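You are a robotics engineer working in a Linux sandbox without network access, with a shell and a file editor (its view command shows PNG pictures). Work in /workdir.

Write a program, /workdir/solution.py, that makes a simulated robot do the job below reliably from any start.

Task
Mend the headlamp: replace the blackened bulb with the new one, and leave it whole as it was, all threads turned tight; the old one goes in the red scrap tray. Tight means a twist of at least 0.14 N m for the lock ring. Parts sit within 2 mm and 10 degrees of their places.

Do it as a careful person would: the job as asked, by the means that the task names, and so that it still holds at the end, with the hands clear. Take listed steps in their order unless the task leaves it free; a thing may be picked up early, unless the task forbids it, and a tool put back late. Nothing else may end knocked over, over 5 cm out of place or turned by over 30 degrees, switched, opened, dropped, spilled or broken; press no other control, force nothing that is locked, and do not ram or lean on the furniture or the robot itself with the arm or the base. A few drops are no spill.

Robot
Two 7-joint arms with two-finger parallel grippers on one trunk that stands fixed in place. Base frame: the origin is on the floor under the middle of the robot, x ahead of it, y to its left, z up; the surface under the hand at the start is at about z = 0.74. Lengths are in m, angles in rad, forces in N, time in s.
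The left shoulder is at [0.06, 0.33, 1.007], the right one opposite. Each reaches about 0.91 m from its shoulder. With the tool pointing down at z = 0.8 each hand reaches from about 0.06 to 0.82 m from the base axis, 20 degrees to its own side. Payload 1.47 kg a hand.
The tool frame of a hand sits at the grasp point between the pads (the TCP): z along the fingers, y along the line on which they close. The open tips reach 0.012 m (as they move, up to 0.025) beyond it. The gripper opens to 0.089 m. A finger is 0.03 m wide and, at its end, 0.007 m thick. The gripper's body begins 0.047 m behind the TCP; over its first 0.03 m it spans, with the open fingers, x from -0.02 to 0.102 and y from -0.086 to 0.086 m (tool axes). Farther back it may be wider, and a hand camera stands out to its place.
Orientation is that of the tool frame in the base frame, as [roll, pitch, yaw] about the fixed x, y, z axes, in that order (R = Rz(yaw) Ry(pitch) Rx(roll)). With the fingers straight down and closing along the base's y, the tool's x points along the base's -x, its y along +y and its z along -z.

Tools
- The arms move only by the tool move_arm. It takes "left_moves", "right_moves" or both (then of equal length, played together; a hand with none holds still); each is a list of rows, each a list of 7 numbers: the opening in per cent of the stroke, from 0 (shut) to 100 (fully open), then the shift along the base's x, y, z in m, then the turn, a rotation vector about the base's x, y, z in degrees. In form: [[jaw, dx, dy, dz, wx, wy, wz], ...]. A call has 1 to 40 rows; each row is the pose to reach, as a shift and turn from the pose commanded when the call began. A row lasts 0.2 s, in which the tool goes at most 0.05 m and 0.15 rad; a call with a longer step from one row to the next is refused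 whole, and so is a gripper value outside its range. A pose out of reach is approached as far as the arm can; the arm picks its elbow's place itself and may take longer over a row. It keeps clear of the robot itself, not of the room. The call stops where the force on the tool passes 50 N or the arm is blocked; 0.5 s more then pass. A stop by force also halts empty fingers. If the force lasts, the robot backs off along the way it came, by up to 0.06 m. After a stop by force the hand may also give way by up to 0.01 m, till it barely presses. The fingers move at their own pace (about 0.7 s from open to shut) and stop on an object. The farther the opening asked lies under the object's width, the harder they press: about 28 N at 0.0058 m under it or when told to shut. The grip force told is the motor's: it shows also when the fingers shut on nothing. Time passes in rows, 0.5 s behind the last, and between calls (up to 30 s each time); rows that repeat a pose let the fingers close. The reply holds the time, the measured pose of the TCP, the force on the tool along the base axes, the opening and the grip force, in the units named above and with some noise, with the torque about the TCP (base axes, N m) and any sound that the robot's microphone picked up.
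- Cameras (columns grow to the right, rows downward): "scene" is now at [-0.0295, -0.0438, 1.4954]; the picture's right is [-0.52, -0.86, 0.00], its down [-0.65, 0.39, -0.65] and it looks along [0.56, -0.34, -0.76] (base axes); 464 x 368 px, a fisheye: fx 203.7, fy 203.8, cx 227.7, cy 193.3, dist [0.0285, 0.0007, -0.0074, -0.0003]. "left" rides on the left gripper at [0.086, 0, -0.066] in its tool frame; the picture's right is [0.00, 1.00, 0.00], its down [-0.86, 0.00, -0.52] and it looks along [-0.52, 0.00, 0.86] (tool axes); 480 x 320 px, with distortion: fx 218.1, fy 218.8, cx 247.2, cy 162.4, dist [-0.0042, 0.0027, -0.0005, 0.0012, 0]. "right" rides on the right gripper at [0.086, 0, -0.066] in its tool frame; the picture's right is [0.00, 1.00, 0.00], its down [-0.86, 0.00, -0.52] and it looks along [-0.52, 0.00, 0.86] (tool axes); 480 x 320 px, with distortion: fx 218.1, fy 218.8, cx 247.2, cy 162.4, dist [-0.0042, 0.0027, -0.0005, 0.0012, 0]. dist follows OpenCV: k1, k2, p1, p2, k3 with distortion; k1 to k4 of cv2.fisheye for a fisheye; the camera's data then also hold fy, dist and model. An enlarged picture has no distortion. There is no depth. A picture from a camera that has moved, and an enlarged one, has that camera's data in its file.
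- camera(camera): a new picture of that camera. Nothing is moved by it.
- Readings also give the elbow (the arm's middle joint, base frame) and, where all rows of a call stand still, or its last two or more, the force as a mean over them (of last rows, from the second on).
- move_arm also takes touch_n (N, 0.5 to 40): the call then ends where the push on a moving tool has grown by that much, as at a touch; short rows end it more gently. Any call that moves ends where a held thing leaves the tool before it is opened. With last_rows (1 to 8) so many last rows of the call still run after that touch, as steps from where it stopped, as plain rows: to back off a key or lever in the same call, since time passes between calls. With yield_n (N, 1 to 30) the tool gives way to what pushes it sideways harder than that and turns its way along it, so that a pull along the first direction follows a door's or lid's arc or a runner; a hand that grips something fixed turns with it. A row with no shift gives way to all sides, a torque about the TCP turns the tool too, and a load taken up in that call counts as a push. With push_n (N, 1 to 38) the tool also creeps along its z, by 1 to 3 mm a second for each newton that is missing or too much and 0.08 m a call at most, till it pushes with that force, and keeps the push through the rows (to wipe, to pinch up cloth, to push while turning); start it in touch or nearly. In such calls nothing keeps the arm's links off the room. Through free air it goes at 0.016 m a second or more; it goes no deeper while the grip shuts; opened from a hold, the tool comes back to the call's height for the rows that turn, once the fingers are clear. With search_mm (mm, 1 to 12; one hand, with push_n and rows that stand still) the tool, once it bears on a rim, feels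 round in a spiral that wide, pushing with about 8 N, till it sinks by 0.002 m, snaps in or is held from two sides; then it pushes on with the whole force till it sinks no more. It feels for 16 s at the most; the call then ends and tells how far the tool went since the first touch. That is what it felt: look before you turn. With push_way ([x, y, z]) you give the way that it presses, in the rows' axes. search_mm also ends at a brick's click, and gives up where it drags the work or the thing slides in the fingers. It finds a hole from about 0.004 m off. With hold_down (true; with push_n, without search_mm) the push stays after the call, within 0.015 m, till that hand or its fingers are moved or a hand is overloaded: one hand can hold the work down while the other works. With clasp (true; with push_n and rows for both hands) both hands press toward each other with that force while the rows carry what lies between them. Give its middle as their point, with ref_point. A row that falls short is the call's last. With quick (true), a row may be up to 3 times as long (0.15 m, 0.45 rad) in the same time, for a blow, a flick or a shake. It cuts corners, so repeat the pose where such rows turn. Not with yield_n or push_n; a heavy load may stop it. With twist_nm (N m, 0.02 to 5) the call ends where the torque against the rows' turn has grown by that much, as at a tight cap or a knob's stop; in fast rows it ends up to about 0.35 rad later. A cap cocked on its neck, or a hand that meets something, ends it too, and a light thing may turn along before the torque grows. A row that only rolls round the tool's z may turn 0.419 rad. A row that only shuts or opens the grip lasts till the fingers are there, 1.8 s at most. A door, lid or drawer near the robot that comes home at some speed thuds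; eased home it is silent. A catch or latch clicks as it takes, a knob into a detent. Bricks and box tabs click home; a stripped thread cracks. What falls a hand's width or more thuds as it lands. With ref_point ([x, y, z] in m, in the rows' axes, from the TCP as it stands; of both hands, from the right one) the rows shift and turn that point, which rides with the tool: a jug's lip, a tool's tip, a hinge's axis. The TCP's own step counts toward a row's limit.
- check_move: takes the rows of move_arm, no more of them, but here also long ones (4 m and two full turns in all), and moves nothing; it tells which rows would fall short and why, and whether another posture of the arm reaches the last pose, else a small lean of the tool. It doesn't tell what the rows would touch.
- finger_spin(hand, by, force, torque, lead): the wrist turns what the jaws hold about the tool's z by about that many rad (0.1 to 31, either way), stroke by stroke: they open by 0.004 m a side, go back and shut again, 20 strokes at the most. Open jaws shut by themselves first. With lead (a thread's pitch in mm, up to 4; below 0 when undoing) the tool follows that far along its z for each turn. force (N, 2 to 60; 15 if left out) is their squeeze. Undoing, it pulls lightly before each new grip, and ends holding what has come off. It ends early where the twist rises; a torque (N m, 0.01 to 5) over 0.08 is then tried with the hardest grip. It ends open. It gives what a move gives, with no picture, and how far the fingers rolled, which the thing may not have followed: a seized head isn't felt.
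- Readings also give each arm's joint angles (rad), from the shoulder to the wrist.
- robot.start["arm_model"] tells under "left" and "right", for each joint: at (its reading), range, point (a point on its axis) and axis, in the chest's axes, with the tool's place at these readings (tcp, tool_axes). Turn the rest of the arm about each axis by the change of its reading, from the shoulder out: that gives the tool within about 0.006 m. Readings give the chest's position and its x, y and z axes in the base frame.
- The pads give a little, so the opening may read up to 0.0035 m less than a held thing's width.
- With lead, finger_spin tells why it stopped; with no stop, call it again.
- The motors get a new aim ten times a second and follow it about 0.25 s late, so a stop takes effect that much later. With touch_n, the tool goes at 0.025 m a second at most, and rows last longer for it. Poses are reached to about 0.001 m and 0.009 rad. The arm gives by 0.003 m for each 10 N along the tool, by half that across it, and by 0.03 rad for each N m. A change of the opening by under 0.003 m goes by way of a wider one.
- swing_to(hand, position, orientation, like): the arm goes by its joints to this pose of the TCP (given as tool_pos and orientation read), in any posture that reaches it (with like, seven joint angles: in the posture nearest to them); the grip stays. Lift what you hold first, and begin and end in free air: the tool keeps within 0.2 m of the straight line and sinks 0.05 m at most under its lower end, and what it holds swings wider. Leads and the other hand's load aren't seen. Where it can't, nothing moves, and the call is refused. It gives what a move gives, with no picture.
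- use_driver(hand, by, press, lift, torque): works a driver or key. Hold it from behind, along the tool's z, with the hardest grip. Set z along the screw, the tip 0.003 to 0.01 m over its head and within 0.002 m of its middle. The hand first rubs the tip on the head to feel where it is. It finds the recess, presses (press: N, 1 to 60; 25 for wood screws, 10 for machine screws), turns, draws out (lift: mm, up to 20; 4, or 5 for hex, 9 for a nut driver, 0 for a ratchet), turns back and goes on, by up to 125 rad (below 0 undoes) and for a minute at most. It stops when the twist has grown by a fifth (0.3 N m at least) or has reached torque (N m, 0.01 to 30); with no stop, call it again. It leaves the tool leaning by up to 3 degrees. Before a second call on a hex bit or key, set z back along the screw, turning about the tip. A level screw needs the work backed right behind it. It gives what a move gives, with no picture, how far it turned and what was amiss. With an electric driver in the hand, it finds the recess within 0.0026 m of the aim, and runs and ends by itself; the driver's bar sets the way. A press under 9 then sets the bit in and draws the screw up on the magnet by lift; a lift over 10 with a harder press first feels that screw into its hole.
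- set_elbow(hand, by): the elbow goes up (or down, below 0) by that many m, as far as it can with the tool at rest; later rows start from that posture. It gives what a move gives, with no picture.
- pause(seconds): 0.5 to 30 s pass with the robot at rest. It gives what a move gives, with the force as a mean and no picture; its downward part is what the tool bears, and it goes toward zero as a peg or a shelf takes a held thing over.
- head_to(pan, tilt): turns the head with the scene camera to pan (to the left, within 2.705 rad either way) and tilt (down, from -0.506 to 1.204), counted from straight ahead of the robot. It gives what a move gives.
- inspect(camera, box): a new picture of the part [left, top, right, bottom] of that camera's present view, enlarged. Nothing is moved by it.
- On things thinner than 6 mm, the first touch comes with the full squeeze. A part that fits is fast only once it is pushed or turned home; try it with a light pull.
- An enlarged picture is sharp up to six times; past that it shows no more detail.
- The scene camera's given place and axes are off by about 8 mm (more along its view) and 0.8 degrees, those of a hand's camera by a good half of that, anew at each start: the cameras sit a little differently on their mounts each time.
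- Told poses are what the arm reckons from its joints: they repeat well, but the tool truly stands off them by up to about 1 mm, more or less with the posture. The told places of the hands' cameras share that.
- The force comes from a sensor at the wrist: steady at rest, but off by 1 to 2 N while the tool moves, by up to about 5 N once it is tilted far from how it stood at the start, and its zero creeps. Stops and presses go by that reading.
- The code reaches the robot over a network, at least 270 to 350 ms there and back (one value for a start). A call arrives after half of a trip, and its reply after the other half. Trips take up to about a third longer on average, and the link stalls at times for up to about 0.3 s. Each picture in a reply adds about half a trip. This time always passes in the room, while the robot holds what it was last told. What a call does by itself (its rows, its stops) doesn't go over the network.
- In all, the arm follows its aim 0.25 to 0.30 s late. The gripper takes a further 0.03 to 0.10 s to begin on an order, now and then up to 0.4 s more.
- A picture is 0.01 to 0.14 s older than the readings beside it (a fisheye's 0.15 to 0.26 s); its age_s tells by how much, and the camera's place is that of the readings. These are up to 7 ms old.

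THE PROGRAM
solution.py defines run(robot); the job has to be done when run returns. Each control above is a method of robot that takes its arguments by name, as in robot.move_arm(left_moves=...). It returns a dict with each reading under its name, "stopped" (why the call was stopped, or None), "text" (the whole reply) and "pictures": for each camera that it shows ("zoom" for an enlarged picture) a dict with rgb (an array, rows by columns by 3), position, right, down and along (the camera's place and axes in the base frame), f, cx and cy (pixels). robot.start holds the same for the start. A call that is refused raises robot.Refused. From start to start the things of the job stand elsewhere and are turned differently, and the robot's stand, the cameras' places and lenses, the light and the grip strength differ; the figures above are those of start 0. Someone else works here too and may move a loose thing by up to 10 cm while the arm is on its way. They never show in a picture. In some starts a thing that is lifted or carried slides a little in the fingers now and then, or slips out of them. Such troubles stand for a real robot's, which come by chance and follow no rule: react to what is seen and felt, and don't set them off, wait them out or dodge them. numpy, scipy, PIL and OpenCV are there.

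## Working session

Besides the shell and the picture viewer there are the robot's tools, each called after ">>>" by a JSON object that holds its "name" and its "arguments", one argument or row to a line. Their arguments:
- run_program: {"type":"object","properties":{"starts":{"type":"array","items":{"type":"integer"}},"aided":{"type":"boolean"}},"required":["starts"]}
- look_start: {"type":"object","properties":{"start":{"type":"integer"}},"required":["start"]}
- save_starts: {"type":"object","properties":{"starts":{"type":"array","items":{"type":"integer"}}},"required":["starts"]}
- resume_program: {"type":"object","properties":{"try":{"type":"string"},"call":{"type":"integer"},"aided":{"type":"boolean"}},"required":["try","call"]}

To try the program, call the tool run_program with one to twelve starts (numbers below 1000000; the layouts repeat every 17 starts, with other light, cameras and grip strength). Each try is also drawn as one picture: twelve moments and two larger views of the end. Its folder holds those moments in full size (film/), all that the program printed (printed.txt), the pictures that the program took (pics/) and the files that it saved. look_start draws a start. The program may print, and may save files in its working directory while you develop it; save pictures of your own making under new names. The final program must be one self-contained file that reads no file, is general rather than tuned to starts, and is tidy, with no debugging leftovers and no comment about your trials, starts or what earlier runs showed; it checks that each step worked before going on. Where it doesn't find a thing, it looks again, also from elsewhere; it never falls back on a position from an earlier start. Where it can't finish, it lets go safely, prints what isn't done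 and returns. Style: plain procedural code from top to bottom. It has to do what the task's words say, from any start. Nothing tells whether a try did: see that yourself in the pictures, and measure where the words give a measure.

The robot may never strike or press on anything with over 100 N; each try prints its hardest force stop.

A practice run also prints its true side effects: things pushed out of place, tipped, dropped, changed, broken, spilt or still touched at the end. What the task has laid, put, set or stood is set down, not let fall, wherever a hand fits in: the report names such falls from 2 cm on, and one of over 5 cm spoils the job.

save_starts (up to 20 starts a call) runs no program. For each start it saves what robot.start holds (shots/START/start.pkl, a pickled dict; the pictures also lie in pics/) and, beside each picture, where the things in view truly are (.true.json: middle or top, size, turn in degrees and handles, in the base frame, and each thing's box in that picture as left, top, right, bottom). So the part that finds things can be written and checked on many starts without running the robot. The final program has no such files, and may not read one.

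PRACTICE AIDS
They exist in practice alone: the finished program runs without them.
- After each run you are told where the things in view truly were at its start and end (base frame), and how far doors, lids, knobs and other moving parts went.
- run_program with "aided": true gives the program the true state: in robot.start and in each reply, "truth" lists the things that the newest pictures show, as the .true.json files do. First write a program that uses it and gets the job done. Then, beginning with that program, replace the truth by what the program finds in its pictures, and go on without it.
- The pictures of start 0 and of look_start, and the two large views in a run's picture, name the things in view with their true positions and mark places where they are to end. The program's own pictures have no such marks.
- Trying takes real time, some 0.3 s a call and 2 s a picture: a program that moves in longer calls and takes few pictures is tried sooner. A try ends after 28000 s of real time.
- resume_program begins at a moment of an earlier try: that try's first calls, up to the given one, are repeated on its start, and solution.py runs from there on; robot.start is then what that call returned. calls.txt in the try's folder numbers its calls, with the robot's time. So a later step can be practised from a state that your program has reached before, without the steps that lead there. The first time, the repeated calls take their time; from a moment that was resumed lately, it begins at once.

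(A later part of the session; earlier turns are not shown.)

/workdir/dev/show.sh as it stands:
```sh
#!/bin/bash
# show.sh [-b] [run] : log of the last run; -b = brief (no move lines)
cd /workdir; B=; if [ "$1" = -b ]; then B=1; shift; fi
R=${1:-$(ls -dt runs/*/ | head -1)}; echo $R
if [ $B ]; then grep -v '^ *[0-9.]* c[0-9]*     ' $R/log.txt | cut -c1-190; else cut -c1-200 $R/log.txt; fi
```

```bash
cd /workdir; cp final.py /tmp/final_031.py; rm -rf /tmp/src_v3; cp -r src /tmp/src_v3; for s in 51 47; do echo == $s; dev/show.sh runs/031_start$s | awk '/> tighten/{p=1} p{print} /> release/{if(p)exit}' | cut -c1-200; done
```

```text
== 51
 707.8 c266 > tighten right 0.02
 716.9 c267     r 27 {'push_n': 4, 'twist_nm': 0.08} [660.  -48.6 868.1] tilt 0.0@-40 yaw 49.9 q3 -17 q7 149 roll 335 st 597 w 54.9 F [-1.4 -3.1  3.7] Mz 0.040   
 716.9 c267 > wind_back right -1
 718.9 c268     r 2  [660.  -48.6 868.1] tilt 0.0@-40 yaw 49.9 q3 -17 q7 149 roll 335 st 597 w 71.7 F [ 0.1 -0.8  0.3] Mz 0.020   
 727.7 c269     r 39  [660.4 -48.  865.6] tilt 0.3@-94 yaw -3.8 q3 36 q7 -138 roll 29 st 596 w 71.7 F [ 0.5 -0.7  0.2] Mz 0.020   
 729.2 c270     r 3  [658.9 -48.5 867.8] tilt 0.2@115 yaw -3.8 q3 36 q7 -137 roll 29 st 596 w 71.7 F [ 0.2 -0.6  0.1] Mz 0.030   
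 730.9 c271     r 2  [659.3 -49.  867.9] tilt 0.1@138 yaw -3.9 q3 36 q7 -137 roll 29 st 596 w 54.9 F [ 0.2 -1.   0.1] Mz 0.020   
 742.6 c272     r 40 {'push_n': 4, 'twist_nm': 0.08} [660.  -49.1 866.6] tilt 0.1@171 yaw 159.4 q3 0 q7 46 roll 226 st 596 w 54.9 F [-0.9 -0.8  2.7] Mz 0.050   
 747.5 c273     r 20 {'push_n': 4, 'twist_nm': 0.08} [659.7 -49.3 866.1] tilt 0.2@-58 yaw 60.9 q3 -17 q7 137 roll 324 st 596 w 54.9 F [-0.5 -0.8  3.4] Mz 0.060   
 747.5 c273 > wind_back right -1
 749.0 c274     r 2  [659.7 -49.2 864.3] tilt 0.3@56 yaw 60.9 q3 -17 q7 138 roll 324 st 596 w 71.7 F [ 0.  -0.8  0.3] Mz 0.020   
 757.4 c275     r 37  [659.7 -50.1 863.8] tilt 0.2@-123 yaw -3.5 q3 34 q7 -138 roll 29 st 594 w 71.7 F [ 0.3 -0.9  0.2] Mz 0.030   
 758.9 c276     r 3  [659.6 -48.2 866.5] tilt 0.3@110 yaw -3.6 q3 34 q7 -138 roll 29 st 596 w 71.7 F [ 0.6 -1.  -0.2] Mz 0.020   
 760.6 c277     r 2  [659.8 -48.7 866.7] tilt 0.5@86 yaw -3.7 q3 34 q7 -138 roll 29 st 597 w 54.9 F [-0.3 -3.1  0.3] Mz 0.030   
 766.3 c278     r 40 {'push_n': 4, 'twist_nm': 0.08} [660.  -48.7 866.2] tilt 0.3@-6 yaw -96.2 q3 18 q7 -52 roll 121 st 597 w 54.9 F [ 0.  -1.7  0. ] Mz -0.090 stopped in row 21 (right hand): the torq
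 766.3 c278 > snug right 0.02
 768.0 c279     r 4  [659.8 -49.1 866.1] tilt 0.2@20 yaw -98.8 q3 18 q7 -49 roll 124 st 597 w 54.9 F [ 0.6 -1.1 -0.1] Mz 0.140   
 769.4 c280     r 0 {'seconds': 0.5} [659.8 -49.1 866.2] tilt 0.2@20 yaw -98.9 q3 18 q7 -49 roll 124 st 597 w 54.9 F [ 0.4 -0.9  0. ] Mz 0.140   
 770.7 c281     r 0 {'seconds': 0.5} [659.8 -49.1 866.2] tilt 0.2@20 yaw -98.9 q3 18 q7 -49 roll 124 st 597 w 54.9 F [ 0.2 -0.9 -0.1] Mz 0.110   
 772.0 c282     r 0 {'seconds': 0.5} [659.8 -49.1 866.2] tilt 0.2@20 yaw -98.9 q3 18 q7 -49 roll 124 st 597 w 54.9 F [ 0.2 -0.8  0. ] Mz 0.100   
 773.8 c283     r 4  [659.8 -49.1 866.1] tilt 0.2@17 yaw -101.8 q3 17 q7 -47 roll 127 st 597 w 54.9 F [ 0.5 -1.1 -0.1] Mz 0.160   
 775.1 c284     r 0 {'seconds': 0.5} [659.8 -49.1 866.1] tilt 0.2@17 yaw -101.8 q3 17 q7 -47 roll 127 st 597 w 54.9 F [ 0.5 -1.1  0. ] Mz 0.130   
 776.4 c285     r 0 {'seconds': 0.5} [659.8 -49.1 866.2] tilt 0.2@17 yaw -101.8 q3 17 q7 -47 roll 127 st 597 w 54.9 F [ 0.7 -1.1  0.1] Mz 0.120   
 777.8 c286     r 0 {'seconds': 0.5} [659.8 -49.1 866.2] tilt 0.2@17 yaw -101.9 q3 17 q7 -47 roll 127 st 597 w 54.9 F [ 0.3 -1.2 -0.1] Mz 0.110   
 779.5 c287     r 4  [659.8 -49.1 866.2] tilt 0.2@15 yaw -104.5 q3 17 q7 -44 roll 130 st 597 w 54.9 F [ 0.4 -1.2  0. ] Mz 0.210   
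 780.8 c288     r 0 {'seconds': 0.5} [659.8 -49.1 866.2] tilt 0.2@15 yaw -104.6 q3 17 q7 -44 roll 130 st 597 w 54.9 F [ 0.4 -1.   0.1] Mz 0.190   
 782.2 c289     r 0 {'seconds': 0.5} [659.8 -49.1 866.2] tilt 0.2@15 yaw -104.6 q3 17 q7 -44 roll 130 st 597 w 54.9 F [ 0.4 -1.   0. ] Mz 0.150   
 783.6 c290     r 0 {'seconds': 0.5} [659.8 -49.1 866.2] tilt 0.2@15 yaw -104.6 q3 17 q7 -44 roll 130 st 597 w 54.9 F [ 0.3 -1.   0.1] Mz 0.150   
 785.2 c291     r 4  [659.8 -49.2 866.2] tilt 0.2@11 yaw -107.7 q3 16 q7 -41 roll 133 st 597 w 54.9 F [ 0.8 -1.1 -0.1] Mz 0.210   
 786.6 c292     r 0 {'seconds': 0.5} [659.8 -49.2 866.2] tilt 0.2@11 yaw -107.8 q3 16 q7 -41 roll 133 st 597 w 54.9 F [ 0.8 -1.  -0.2] Mz 0.200   
 788.0 c293     r 0 {'seconds': 0.5} [659.8 -49.1 866.2] tilt 0.2@11 yaw -107.8 q3 16 q7 -41 roll 133 st 597 w 54.9 F [ 0.6 -1.   0.1] Mz 0.160   
 789.3 c294     r 0 {'seconds': 0.5} [659.8 -49.2 866.2] tilt 0.2@11 yaw -107.9 q3 16 q7 -41 roll 133 st 597 w 54.9 F [ 0.8 -0.8 -0.2] Mz 0.120   
 791.0 c295     r 4  [659.8 -49.2 866.2] tilt 0.3@-1 yaw -110.5 q3 16 q7 -39 roll 136 st 597 w 54.9 F [ 0.6 -1.2  0.2] Mz 0.250   
 792.4 c296     r 0 {'seconds': 0.5} [659.8 -49.2 866.2] tilt 0.3@-1 yaw -110.6 q3 16 q7 -38 roll 136 st 597 w 54.9 F [ 0.3 -1.2  0.1] Mz 0.200   
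 793.7 c297     r 0 {'seconds': 0.5} [659.8 -49.2 866.2] tilt 0.3@-1 yaw -110.7 q3 16 q7 -38 roll 136 st 597 w 54.9 F [ 0.6 -1.2  0.1] Mz 0.150   
 795.1 c298     r 0 {'seconds': 0.5} [659.9 -49.1 866.2] tilt 0.3@-1 yaw -110.8 q3 16 q7 -38 roll 136 st 597 w 54.9 F [ 0.8 -0.9  0.3] Mz 0.100   
 796.9 c299     r 4  [659.9 -49.1 866.2] tilt 0.4@-7 yaw -113.6 q3 15 q7 -36 roll 139 st 597 w 54.9 F [ 0.6 -0.7  0. ] Mz 0.260   
 798.2 c300     r 0 {'seconds': 0.5} [659.9 -49.1 866.2] tilt 0.4@8 yaw -113.7 q3 15 q7 -36 roll 139 st 598 w 54.9 F [ 0.6 -0.5 -0.1] Mz 0.200   
 799.5 c301     r 0 {'seconds': 0.5} [659.9 -49.1 866.2] tilt 0.4@-7 yaw -113.8 q3 15 q7 -36 roll 139 st 597 w 54.9 F [ 0.6 -0.7  0.2] Mz 0.160   
 800.9 c302     r 0 {'seconds': 0.5} [659.9 -49.1 866.2] tilt 0.4@-7 yaw -113.8 q3 15 q7 -36 roll 139 st 597 w 54.9 F [ 0.8 -0.4  0.3] Mz 0.100   
 802.6 c303     r 4  [659.9 -49.1 866.2] tilt 0.5@1 yaw -116.6 q3 14 q7 -33 roll 142 st 598 w 54.9 F [ 0.5 -1.   0.1] Mz 0.270   
 804.0 c304     r 0 {'seconds': 0.5} [659.9 -49.1 866.2] tilt 0.4@-2 yaw -116.7 q3 14 q7 -33 roll 142 st 598 w 54.9 F [ 0.5 -0.9  0. ] Mz 0.190   
 805.4 c305     r 0 {'seconds': 0.5} [659.9 -49.1 866.2] tilt 0.5@-8 yaw -116.8 q3 14 q7 -33 roll 142 st 598 w 54.9 F [ 0.8 -0.9  0.2] Mz 0.190   
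 806.7 c306     r 0 {'seconds': 0.5} [659.9 -49.1 866.2] tilt 0.5@-14 yaw -116.8 q3 14 q7 -33 roll 142 st 598 w 54.9 F [ 0.7 -0.8  0.3] Mz 0.160   
 808.4 c307     r 4  [660.1 -48.9 866.2] tilt 0.5@-16 yaw -119.2 q3 14 q7 -31 roll 144 st 598 w 54.9 F [ 1.2 -0.9  0.3] Mz 0.480   
 809.7 c308     r 0 {'seconds': 0.5} [660.1 -48.9 866.2] tilt 0.5@-16 yaw -119.3 q3 14 q7 -30 roll 144 st 598 w 54.9 F [ 1.2 -0.3  0.2] Mz 0.410   
 811.0 c309     r 0 {'seconds': 0.5} [660.1 -48.9 866.2] tilt 0.6@-19 yaw -119.3 q3 14 q7 -30 roll 144 st 598 w 54.9 F [ 1.8 -0.2  0.1] Mz 0.380   
 812.4 c310     r 0 {'seconds': 0.5} [660.1 -49.  866.2] tilt 0.6@-19 yaw -119.4 q3 14 q7 -30 roll 144 st 598 w 54.9 F [ 1.7 -0.1  0.2] Mz 0.370   
 812.4 c310   -> 0.3666666666666667
 814.3 c311     r 5  [660.1 -49.  866.2] tilt 0.6@-37 yaw -116.7 q3 15 q7 -33 roll 142 st 597 w 54.9 F [ 0.1 -0.2  0.4] Mz -0.230   
 815.6 c312     r 0 {'seconds': 0.5} [660.1 -49.  866.2] tilt 0.6@-37 yaw -116.6 q3 15 q7 -33 roll 142 st 597 w 54.9 F [ 0.2 -0.6  0.1] Mz -0.170   
 817.0 c313     r 0 {'seconds': 0.5} [660.1 -49.  866.2] tilt 0.6@-37 yaw -116.6 q3 15 q7 -33 roll 142 st 597 w 54.9 F [ 0.3 -0.7  0.2] Mz -0.190   
 818.3 c314     r 0 {'seconds': 0.5} [660.1 -49.  866.2] tilt 0.6@-37 yaw -116.6 q3 15 q7 -33 roll 142 st 597 w 54.9 F [ 0.3 -0.6  0. ] Mz -0.160   
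 818.3 c314 > snug right 0.02
 820.0 c315     r 4  [660.1 -49.  866.2] tilt 0.7@-38 yaw -118.6 q3 14 q7 -31 roll 144 st 598 w 54.9 F [ 0.3 -1.5  0.3] Mz 0.270   
 821.4 c316     r 0 {'seconds': 0.5} [660.1 -49.  866.2] tilt 0.7@-38 yaw -118.7 q3 14 q7 -31 roll 144 st 598 w 54.9 F [ 0.7 -1.3  0.1] Mz 0.240   
 822.7 c317     r 0 {'seconds': 0.5} [660.1 -49.  866.2] tilt 0.6@-39 yaw -118.8 q3 14 q7 -31 roll 144 st 597 w 54.9 F [ 0.6 -1.4 -0.1] Mz 0.200   
 824.0 c318     r 0 {'seconds': 0.5} [660.1 -49.  866.2] tilt 0.6@-39 yaw -118.8 q3 14 q7 -31 roll 144 st 597 w 54.9 F [ 0.5 -1.2  0. ] Mz 0.170   
 825.8 c319     r 4  [660.3 -48.6 866.2] tilt 0.5@-18 yaw -121.0 q3 14 q7 -29 roll 146 st 598 w 54.3 F [ 1.4 -1.   0.1] Mz 0.580   
 827.1 c320     r 0 {'seconds': 0.5} [660.3 -48.6 866.2] tilt 0.5@-18 yaw -121.1 q3 14 q7 -29 roll 146 st 598 w 54.3 F [ 1.5 -0.6  0. ] Mz 0.570   
 828.6 c321     r 0 {'seconds': 0.5} [660.3 -48.6 866.1] tilt 0.5@-18 yaw -121.1 q3 14 q7 -29 roll 146 st 598 w 54.3 F [ 1.6 -0.5  0. ] Mz 0.580   
 829.9 c322     r 0 {'seconds': 0.5} [660.3 -48.6 866.2] tilt 0.5@-18 yaw -121.2 q3 14 q7 -29 roll 146 st 598 w 54.3 F [ 1.4 -0.5  0. ] Mz 0.560   
 829.9 c322   -> 0.5499999999999999
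 829.9 c322 > release right
== 47
 638.6 c232 > tighten right -0.01
 645.6 c233     r 29 {'push_n': 4, 'twist_nm': 0.08} [659.9   1.6 868.1] tilt 0.5@11 yaw 49.4 q3 -27 q7 150 roll 340 st 621 w 54.9 F [-1.8 -1.2  3.8] Mz 0.020   
 645.6 c233 > wind_back right -1
 647.6 c234     r 2  [659.8   1.6 868.1] tilt 0.5@11 yaw 49.5 q3 -27 q7 150 roll 339 st 621 w 71.6 F [0.  0.1 0. ] Mz 0.000   
 656.4 c235     r 39  [659.3   1.5 865.1] tilt 0.7@-46 yaw -2.2 q3 27 q7 -140 roll 31 st 619 w 71.6 F [-0.6 -0.3 -0.4] Mz -0.020   
 657.9 c236     r 3  [660.6   1.3 868.2] tilt 0.1@-166 yaw -2.4 q3 26 q7 -140 roll 31 st 619 w 71.6 F [ 0.  -0.6  0. ] Mz -0.010   
 659.9 c237     r 2  [660.6   1.4 868.3] tilt 0.1@161 yaw -2.3 q3 26 q7 -140 roll 31 st 619 w 54.9 F [ 0.  -0.4  0. ] Mz -0.010   
 668.9 c238     r 40 {'push_n': 4, 'twist_nm': 0.08} [659.    1.5 866.8] tilt 0.1@-162 yaw 159.3 q3 -7 q7 47 roll 230 st 617 w 54.9 F [0.6 1.2 3.8] Mz 0.020   
 674.1 c239     r 20 {'push_n': 4, 'twist_nm': 0.08} [659.7   1.8 866.3] tilt 0.2@179 yaw 60.1 q3 -23 q7 141 roll 329 st 618 w 54.9 F [-1.8 -1.2  4.7] Mz 0.010   
 674.1 c239 > wind_back right -1
 676.1 c240     r 2  [659.7   1.8 866.3] tilt 0.2@179 yaw 60.2 q3 -23 q7 141 roll 329 st 618 w 70.7 F [ 0.1 -0.3  0.1] Mz -0.020   
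 684.6 c241     r 38  [660.5   1.3 863.9] tilt 0.2@118 yaw -1.0 q3 28 q7 -140 roll 30 st 619 w 70.7 F [0.3 0.  0.2] Mz -0.010   
 686.1 c242     r 3  [659.2   1.1 865.6] tilt 0.2@-91 yaw -1.2 q3 28 q7 -140 roll 30 st 617 w 70.7 F [ 0.  -0.1  0.1] Mz 0.000   
 687.8 c243     r 2  [659.3   1.3 865.7] tilt 0.3@-91 yaw -1.2 q3 28 q7 -140 roll 30 st 617 w 54.9 F [ 0.3 -0.2  0.1] Mz -0.010   
 692.3 c244     r 40 {'push_n': 4, 'twist_nm': 0.08} [659.8   1.8 865.2] tilt 0.2@-143 yaw -82.2 q3 15 q7 -63 roll 111 st 617 w 54.9 F [0.4 0.1 0.3] Mz -0.110 stopped in row 18 (right hand): the torqu
 692.3 c244 > snug right -0.01
 694.0 c245     r 4  [659.8   1.8 865.2] tilt 0.2@-146 yaw -84.9 q3 15 q7 -61 roll 114 st 617 w 54.9 F [ 0.4 -0.2  0.1] Mz 0.120   
 695.4 c246     r 0 {'seconds': 0.5} [659.8   1.8 865.2] tilt 0.2@-146 yaw -84.9 q3 15 q7 -61 roll 114 st 617 w 54.9 F [ 0.3 -0.2  0.1] Mz 0.100   
 696.8 c247     r 0 {'seconds': 0.5} [659.8   1.8 865.2] tilt 0.2@-146 yaw -84.9 q3 15 q7 -61 roll 114 st 617 w 54.9 F [ 0.3 -0.3  0.2] Mz 0.100   
 698.2 c248     r 0 {'seconds': 0.5} [659.8   1.8 865.2] tilt 0.2@-146 yaw -84.9 q3 15 q7 -61 roll 114 st 617 w 54.9 F [ 0.2 -0.2  0.2] Mz 0.090   
 700.0 c249     r 4  [659.8   1.8 865.2] tilt 0.2@-149 yaw -87.9 q3 14 q7 -58 roll 117 st 617 w 54.9 F [ 0.3 -0.4  0.1] Mz 0.150   
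 701.4 c250     r 0 {'seconds': 0.5} [659.8   1.8 865.2] tilt 0.2@-149 yaw -87.9 q3 14 q7 -58 roll 117 st 617 w 54.9 F [ 0.5 -0.3  0.1] Mz 0.150   
 702.8 c251     r 0 {'seconds': 0.5} [659.8   1.8 865.2] tilt 0.2@-149 yaw -87.9 q3 14 q7 -58 roll 117 st 617 w 54.9 F [ 0.5 -0.3  0. ] Mz 0.150   
 704.2 c252     r 0 {'seconds': 0.5} [659.8   1.8 865.2] tilt 0.2@-149 yaw -87.9 q3 14 q7 -58 roll 117 st 617 w 54.9 F [ 0.5 -0.3  0.1] Mz 0.150   
 705.9 c253     r 4  [659.8   1.8 865.2] tilt 0.2@-152 yaw -91.1 q3 14 q7 -55 roll 120 st 617 w 54.9 F [0.7 0.  0.2] Mz 0.160   
 707.3 c254     r 0 {'seconds': 0.5} [659.8   1.8 865.2] tilt 0.2@-152 yaw -91.1 q3 14 q7 -55 roll 120 st 617 w 54.9 F [ 0.8 -0.2  0.1] Mz 0.140   
 708.7 c255     r 0 {'seconds': 0.5} [659.8   1.8 865.2] tilt 0.2@-152 yaw -91.1 q3 14 q7 -55 roll 120 st 617 w 54.9 F [0.9 0.  0.1] Mz 0.170   
 710.1 c256     r 0 {'seconds': 0.5} [659.8   1.8 865.2] tilt 0.2@-152 yaw -91.1 q3 14 q7 -55 roll 120 st 617 w 54.9 F [0.9 0.  0.1] Mz 0.130   
 711.8 c257     r 4  [659.9   1.8 865.2] tilt 0.2@-168 yaw -93.8 q3 13 q7 -52 roll 123 st 618 w 54.9 F [ 0.8 -0.4  0.1] Mz 0.200   
 713.2 c258     r 0 {'seconds': 0.5} [659.9   1.8 865.2] tilt 0.2@-168 yaw -93.8 q3 13 q7 -52 roll 123 st 618 w 54.9 F [ 0.7 -0.2  0.1] Mz 0.210   
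 714.7 c259     r 0 {'seconds': 0.5} [659.9   1.8 865.2] tilt 0.2@-168 yaw -93.8 q3 13 q7 -52 roll 123 st 618 w 54.9 F [ 1.  -0.1  0.1] Mz 0.170   
 716.3 c260     r 0 {'seconds': 0.5} [659.9   1.8 865.2] tilt 0.2@-155 yaw -93.9 q3 13 q7 -52 roll 123 st 618 w 54.9 F [ 0.7 -0.1  0.3] Mz 0.180   
 718.0 c261     r 4  [659.9   1.8 865.2] tilt 0.2@-158 yaw -96.9 q3 13 q7 -50 roll 126 st 618 w 54.9 F [ 0.3 -0.4  0.1] Mz 0.210   
 719.4 c262     r 0 {'seconds': 0.5} [659.8   1.8 865.1] tilt 0.4@-170 yaw -96.9 q3 12 q7 -50 roll 126 st 617 w 54.9 F [-0.7 -0.7 -0.2] Mz 0.180   
 720.8 c263     r 0 {'seconds': 0.5} [659.8   1.8 865.1] tilt 0.5@-174 yaw -96.9 q3 12 q7 -49 roll 126 st 616 w 54.9 F [-2.2 -1.5 -0.1] Mz 0.140   
 722.1 c264     r 0 {'seconds': 0.5} [659.8   1.8 865.1] tilt 0.5@-174 yaw -97.0 q3 12 q7 -49 roll 126 st 616 w 54.9 F [-1.8 -1.4  0. ] Mz 0.080   
 724.0 c265     r 4  [659.8   1.8 865.1] tilt 0.6@-179 yaw -99.6 q3 12 q7 -47 roll 129 st 616 w 54.9 F [ 0.1 -0.3  0.1] Mz 0.240   
 725.5 c266     r 0 {'seconds': 0.5} [659.8   1.8 865. ] tilt 0.6@-179 yaw -99.7 q3 12 q7 -47 roll 129 st 616 w 54.9 F [-0.7 -0.8  0.1] Mz 0.210   
 727.0 c267     r 0 {'seconds': 0.5} [659.7   1.8 865. ] tilt 0.7@179 yaw -99.7 q3 12 q7 -47 roll 129 st 616 w 54.9 F [-1.9 -1.4  0.2] Mz 0.170   
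 728.4 c268     r 0 {'seconds': 0.5} [659.7   1.8 865. ] tilt 0.8@179 yaw -99.8 q3 12 q7 -47 roll 129 st 615 w 54.9 F [-1.8 -1.2  0.1] Mz 0.100   
 730.1 c269     r 4  [659.8   1.8 865. ] tilt 0.7@-179 yaw -102.6 q3 12 q7 -44 roll 132 st 616 w 54.9 F [-1.9 -1.1 -0.2] Mz 0.240   
 731.6 c270     r 0 {'seconds': 0.5} [659.8   1.8 865. ] tilt 0.7@176 yaw -102.8 q3 11 q7 -44 roll 132 st 616 w 54.9 F [-1.8 -0.8  0. ] Mz 0.200   
 733.0 c271     r 0 {'seconds': 0.5} [659.8   1.8 865. ] tilt 0.7@177 yaw -102.9 q3 11 q7 -44 roll 132 st 616 w 54.9 F [-2.2 -1.  -0.1] Mz 0.110   
 734.5 c272     r 0 {'seconds': 0.5} [659.8   1.8 864.9] tilt 0.6@178 yaw -103.0 q3 11 q7 -44 roll 132 st 616 w 54.9 F [-1.5 -0.2  0.2] Mz 0.150   
 736.1 c273     r 4  [659.8   1.7 864.9] tilt 0.5@165 yaw -105.2 q3 11 q7 -42 roll 134 st 617 w 54.2 F [ 0.3 -0.4  0. ] Mz 0.510   
 737.5 c274     r 0 {'seconds': 0.5} [659.8   1.7 864.9] tilt 0.5@165 yaw -105.2 q3 11 q7 -42 roll 134 st 617 w 54.2 F [ 0.4 -0.1  0. ] Mz 0.500   
 738.9 c275     r 0 {'seconds': 0.5} [659.8   1.7 864.9] tilt 0.5@165 yaw -105.3 q3 11 q7 -41 roll 134 st 617 w 54.2 F [ 0.6 -0.2  0.1] Mz 0.420   
 740.3 c276     r 0 {'seconds': 0.5} [659.8   1.7 864.9] tilt 0.5@165 yaw -105.3 q3 11 q7 -41 roll 134 st 617 w 54.2 F [ 0.8 -0.1  0.2] Mz 0.490   
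 740.3 c276   -> 0.48
 742.3 c277     r 5  [659.8   1.7 864.9] tilt 0.5@167 yaw -102.6 q3 12 q7 -44 roll 132 st 617 w 54.2 F [0.2 0.3 0. ] Mz -0.250   
 743.6 c278     r 0 {'seconds': 0.5} [659.8   1.7 864.9] tilt 0.5@167 yaw -102.6 q3 12 q7 -44 roll 132 st 617 w 54.2 F [0.1 0.  0.1] Mz -0.240   
 745.0 c279     r 0 {'seconds': 0.5} [659.8   1.7 864.9] tilt 0.5@167 yaw -102.6 q3 12 q7 -44 roll 132 st 617 w 54.2 F [0.  0.  0.2] Mz -0.220   
 746.5 c280     r 0 {'seconds': 0.5} [659.8   1.7 864.9] tilt 0.5@167 yaw -102.6 q3 12 q7 -44 roll 132 st 617 w 54.2 F [ 0.1 -0.2  0. ] Mz -0.210   
 746.5 c280 > snug right -0.01
 748.1 c281     r 4  [659.8   1.7 864.9] tilt 0.5@165 yaw -104.7 q3 11 q7 -42 roll 134 st 617 w 54.2 F [ 0.2 -0.2  0.1] Mz 0.210   
 749.5 c282     r 0 {'seconds': 0.5} [659.8   1.8 864.9] tilt 0.6@165 yaw -104.8 q3 11 q7 -42 roll 134 st 616 w 54.2 F [ 0.  -0.3  0. ] Mz 0.200   
 750.9 c283     r 0 {'seconds': 0.5} [659.8   1.8 864.9] tilt 0.5@165 yaw -104.9 q3 11 q7 -42 roll 134 st 617 w 54.2 F [0.3 0.  0.1] Mz 0.150   
 752.3 c284     r 0 {'seconds': 0.5} [659.8   1.8 864.9] tilt 0.5@165 yaw -104.9 q3 11 q7 -42 roll 134 st 617 w 54.2 F [ 0.2 -0.1  0.1] Mz 0.120   
 754.1 c285     r 4  [659.8   1.7 864.9] tilt 0.5@150 yaw -107.3 q3 11 q7 -40 roll 136 st 617 w 54.2 F [ 0.9 -0.3  0.1] Mz 0.570   
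 755.5 c286     r 0 {'seconds': 0.5} [659.8   1.7 864.9] tilt 0.5@150 yaw -107.3 q3 11 q7 -39 roll 136 st 617 w 54.2 F [1.6 0.1 0. ] Mz 0.530   
 756.9 c287     r 0 {'seconds': 0.5} [659.8   1.7 864.9] tilt 0.6@152 yaw -107.5 q3 11 q7 -39 roll 136 st 617 w 54.2 F [ 0.8 -0.2 -0.1] Mz 0.450   
 758.3 c288     r 0 {'seconds': 0.5} [659.8   1.7 864.9] tilt 0.5@149 yaw -107.5 q3 11 q7 -39 roll 136 st 617 w 54.2 F [ 0.8 -0.3  0.1] Mz 0.540   
 758.3 c288   -> 0.5166666666666667
 758.3 c288 > release right
```

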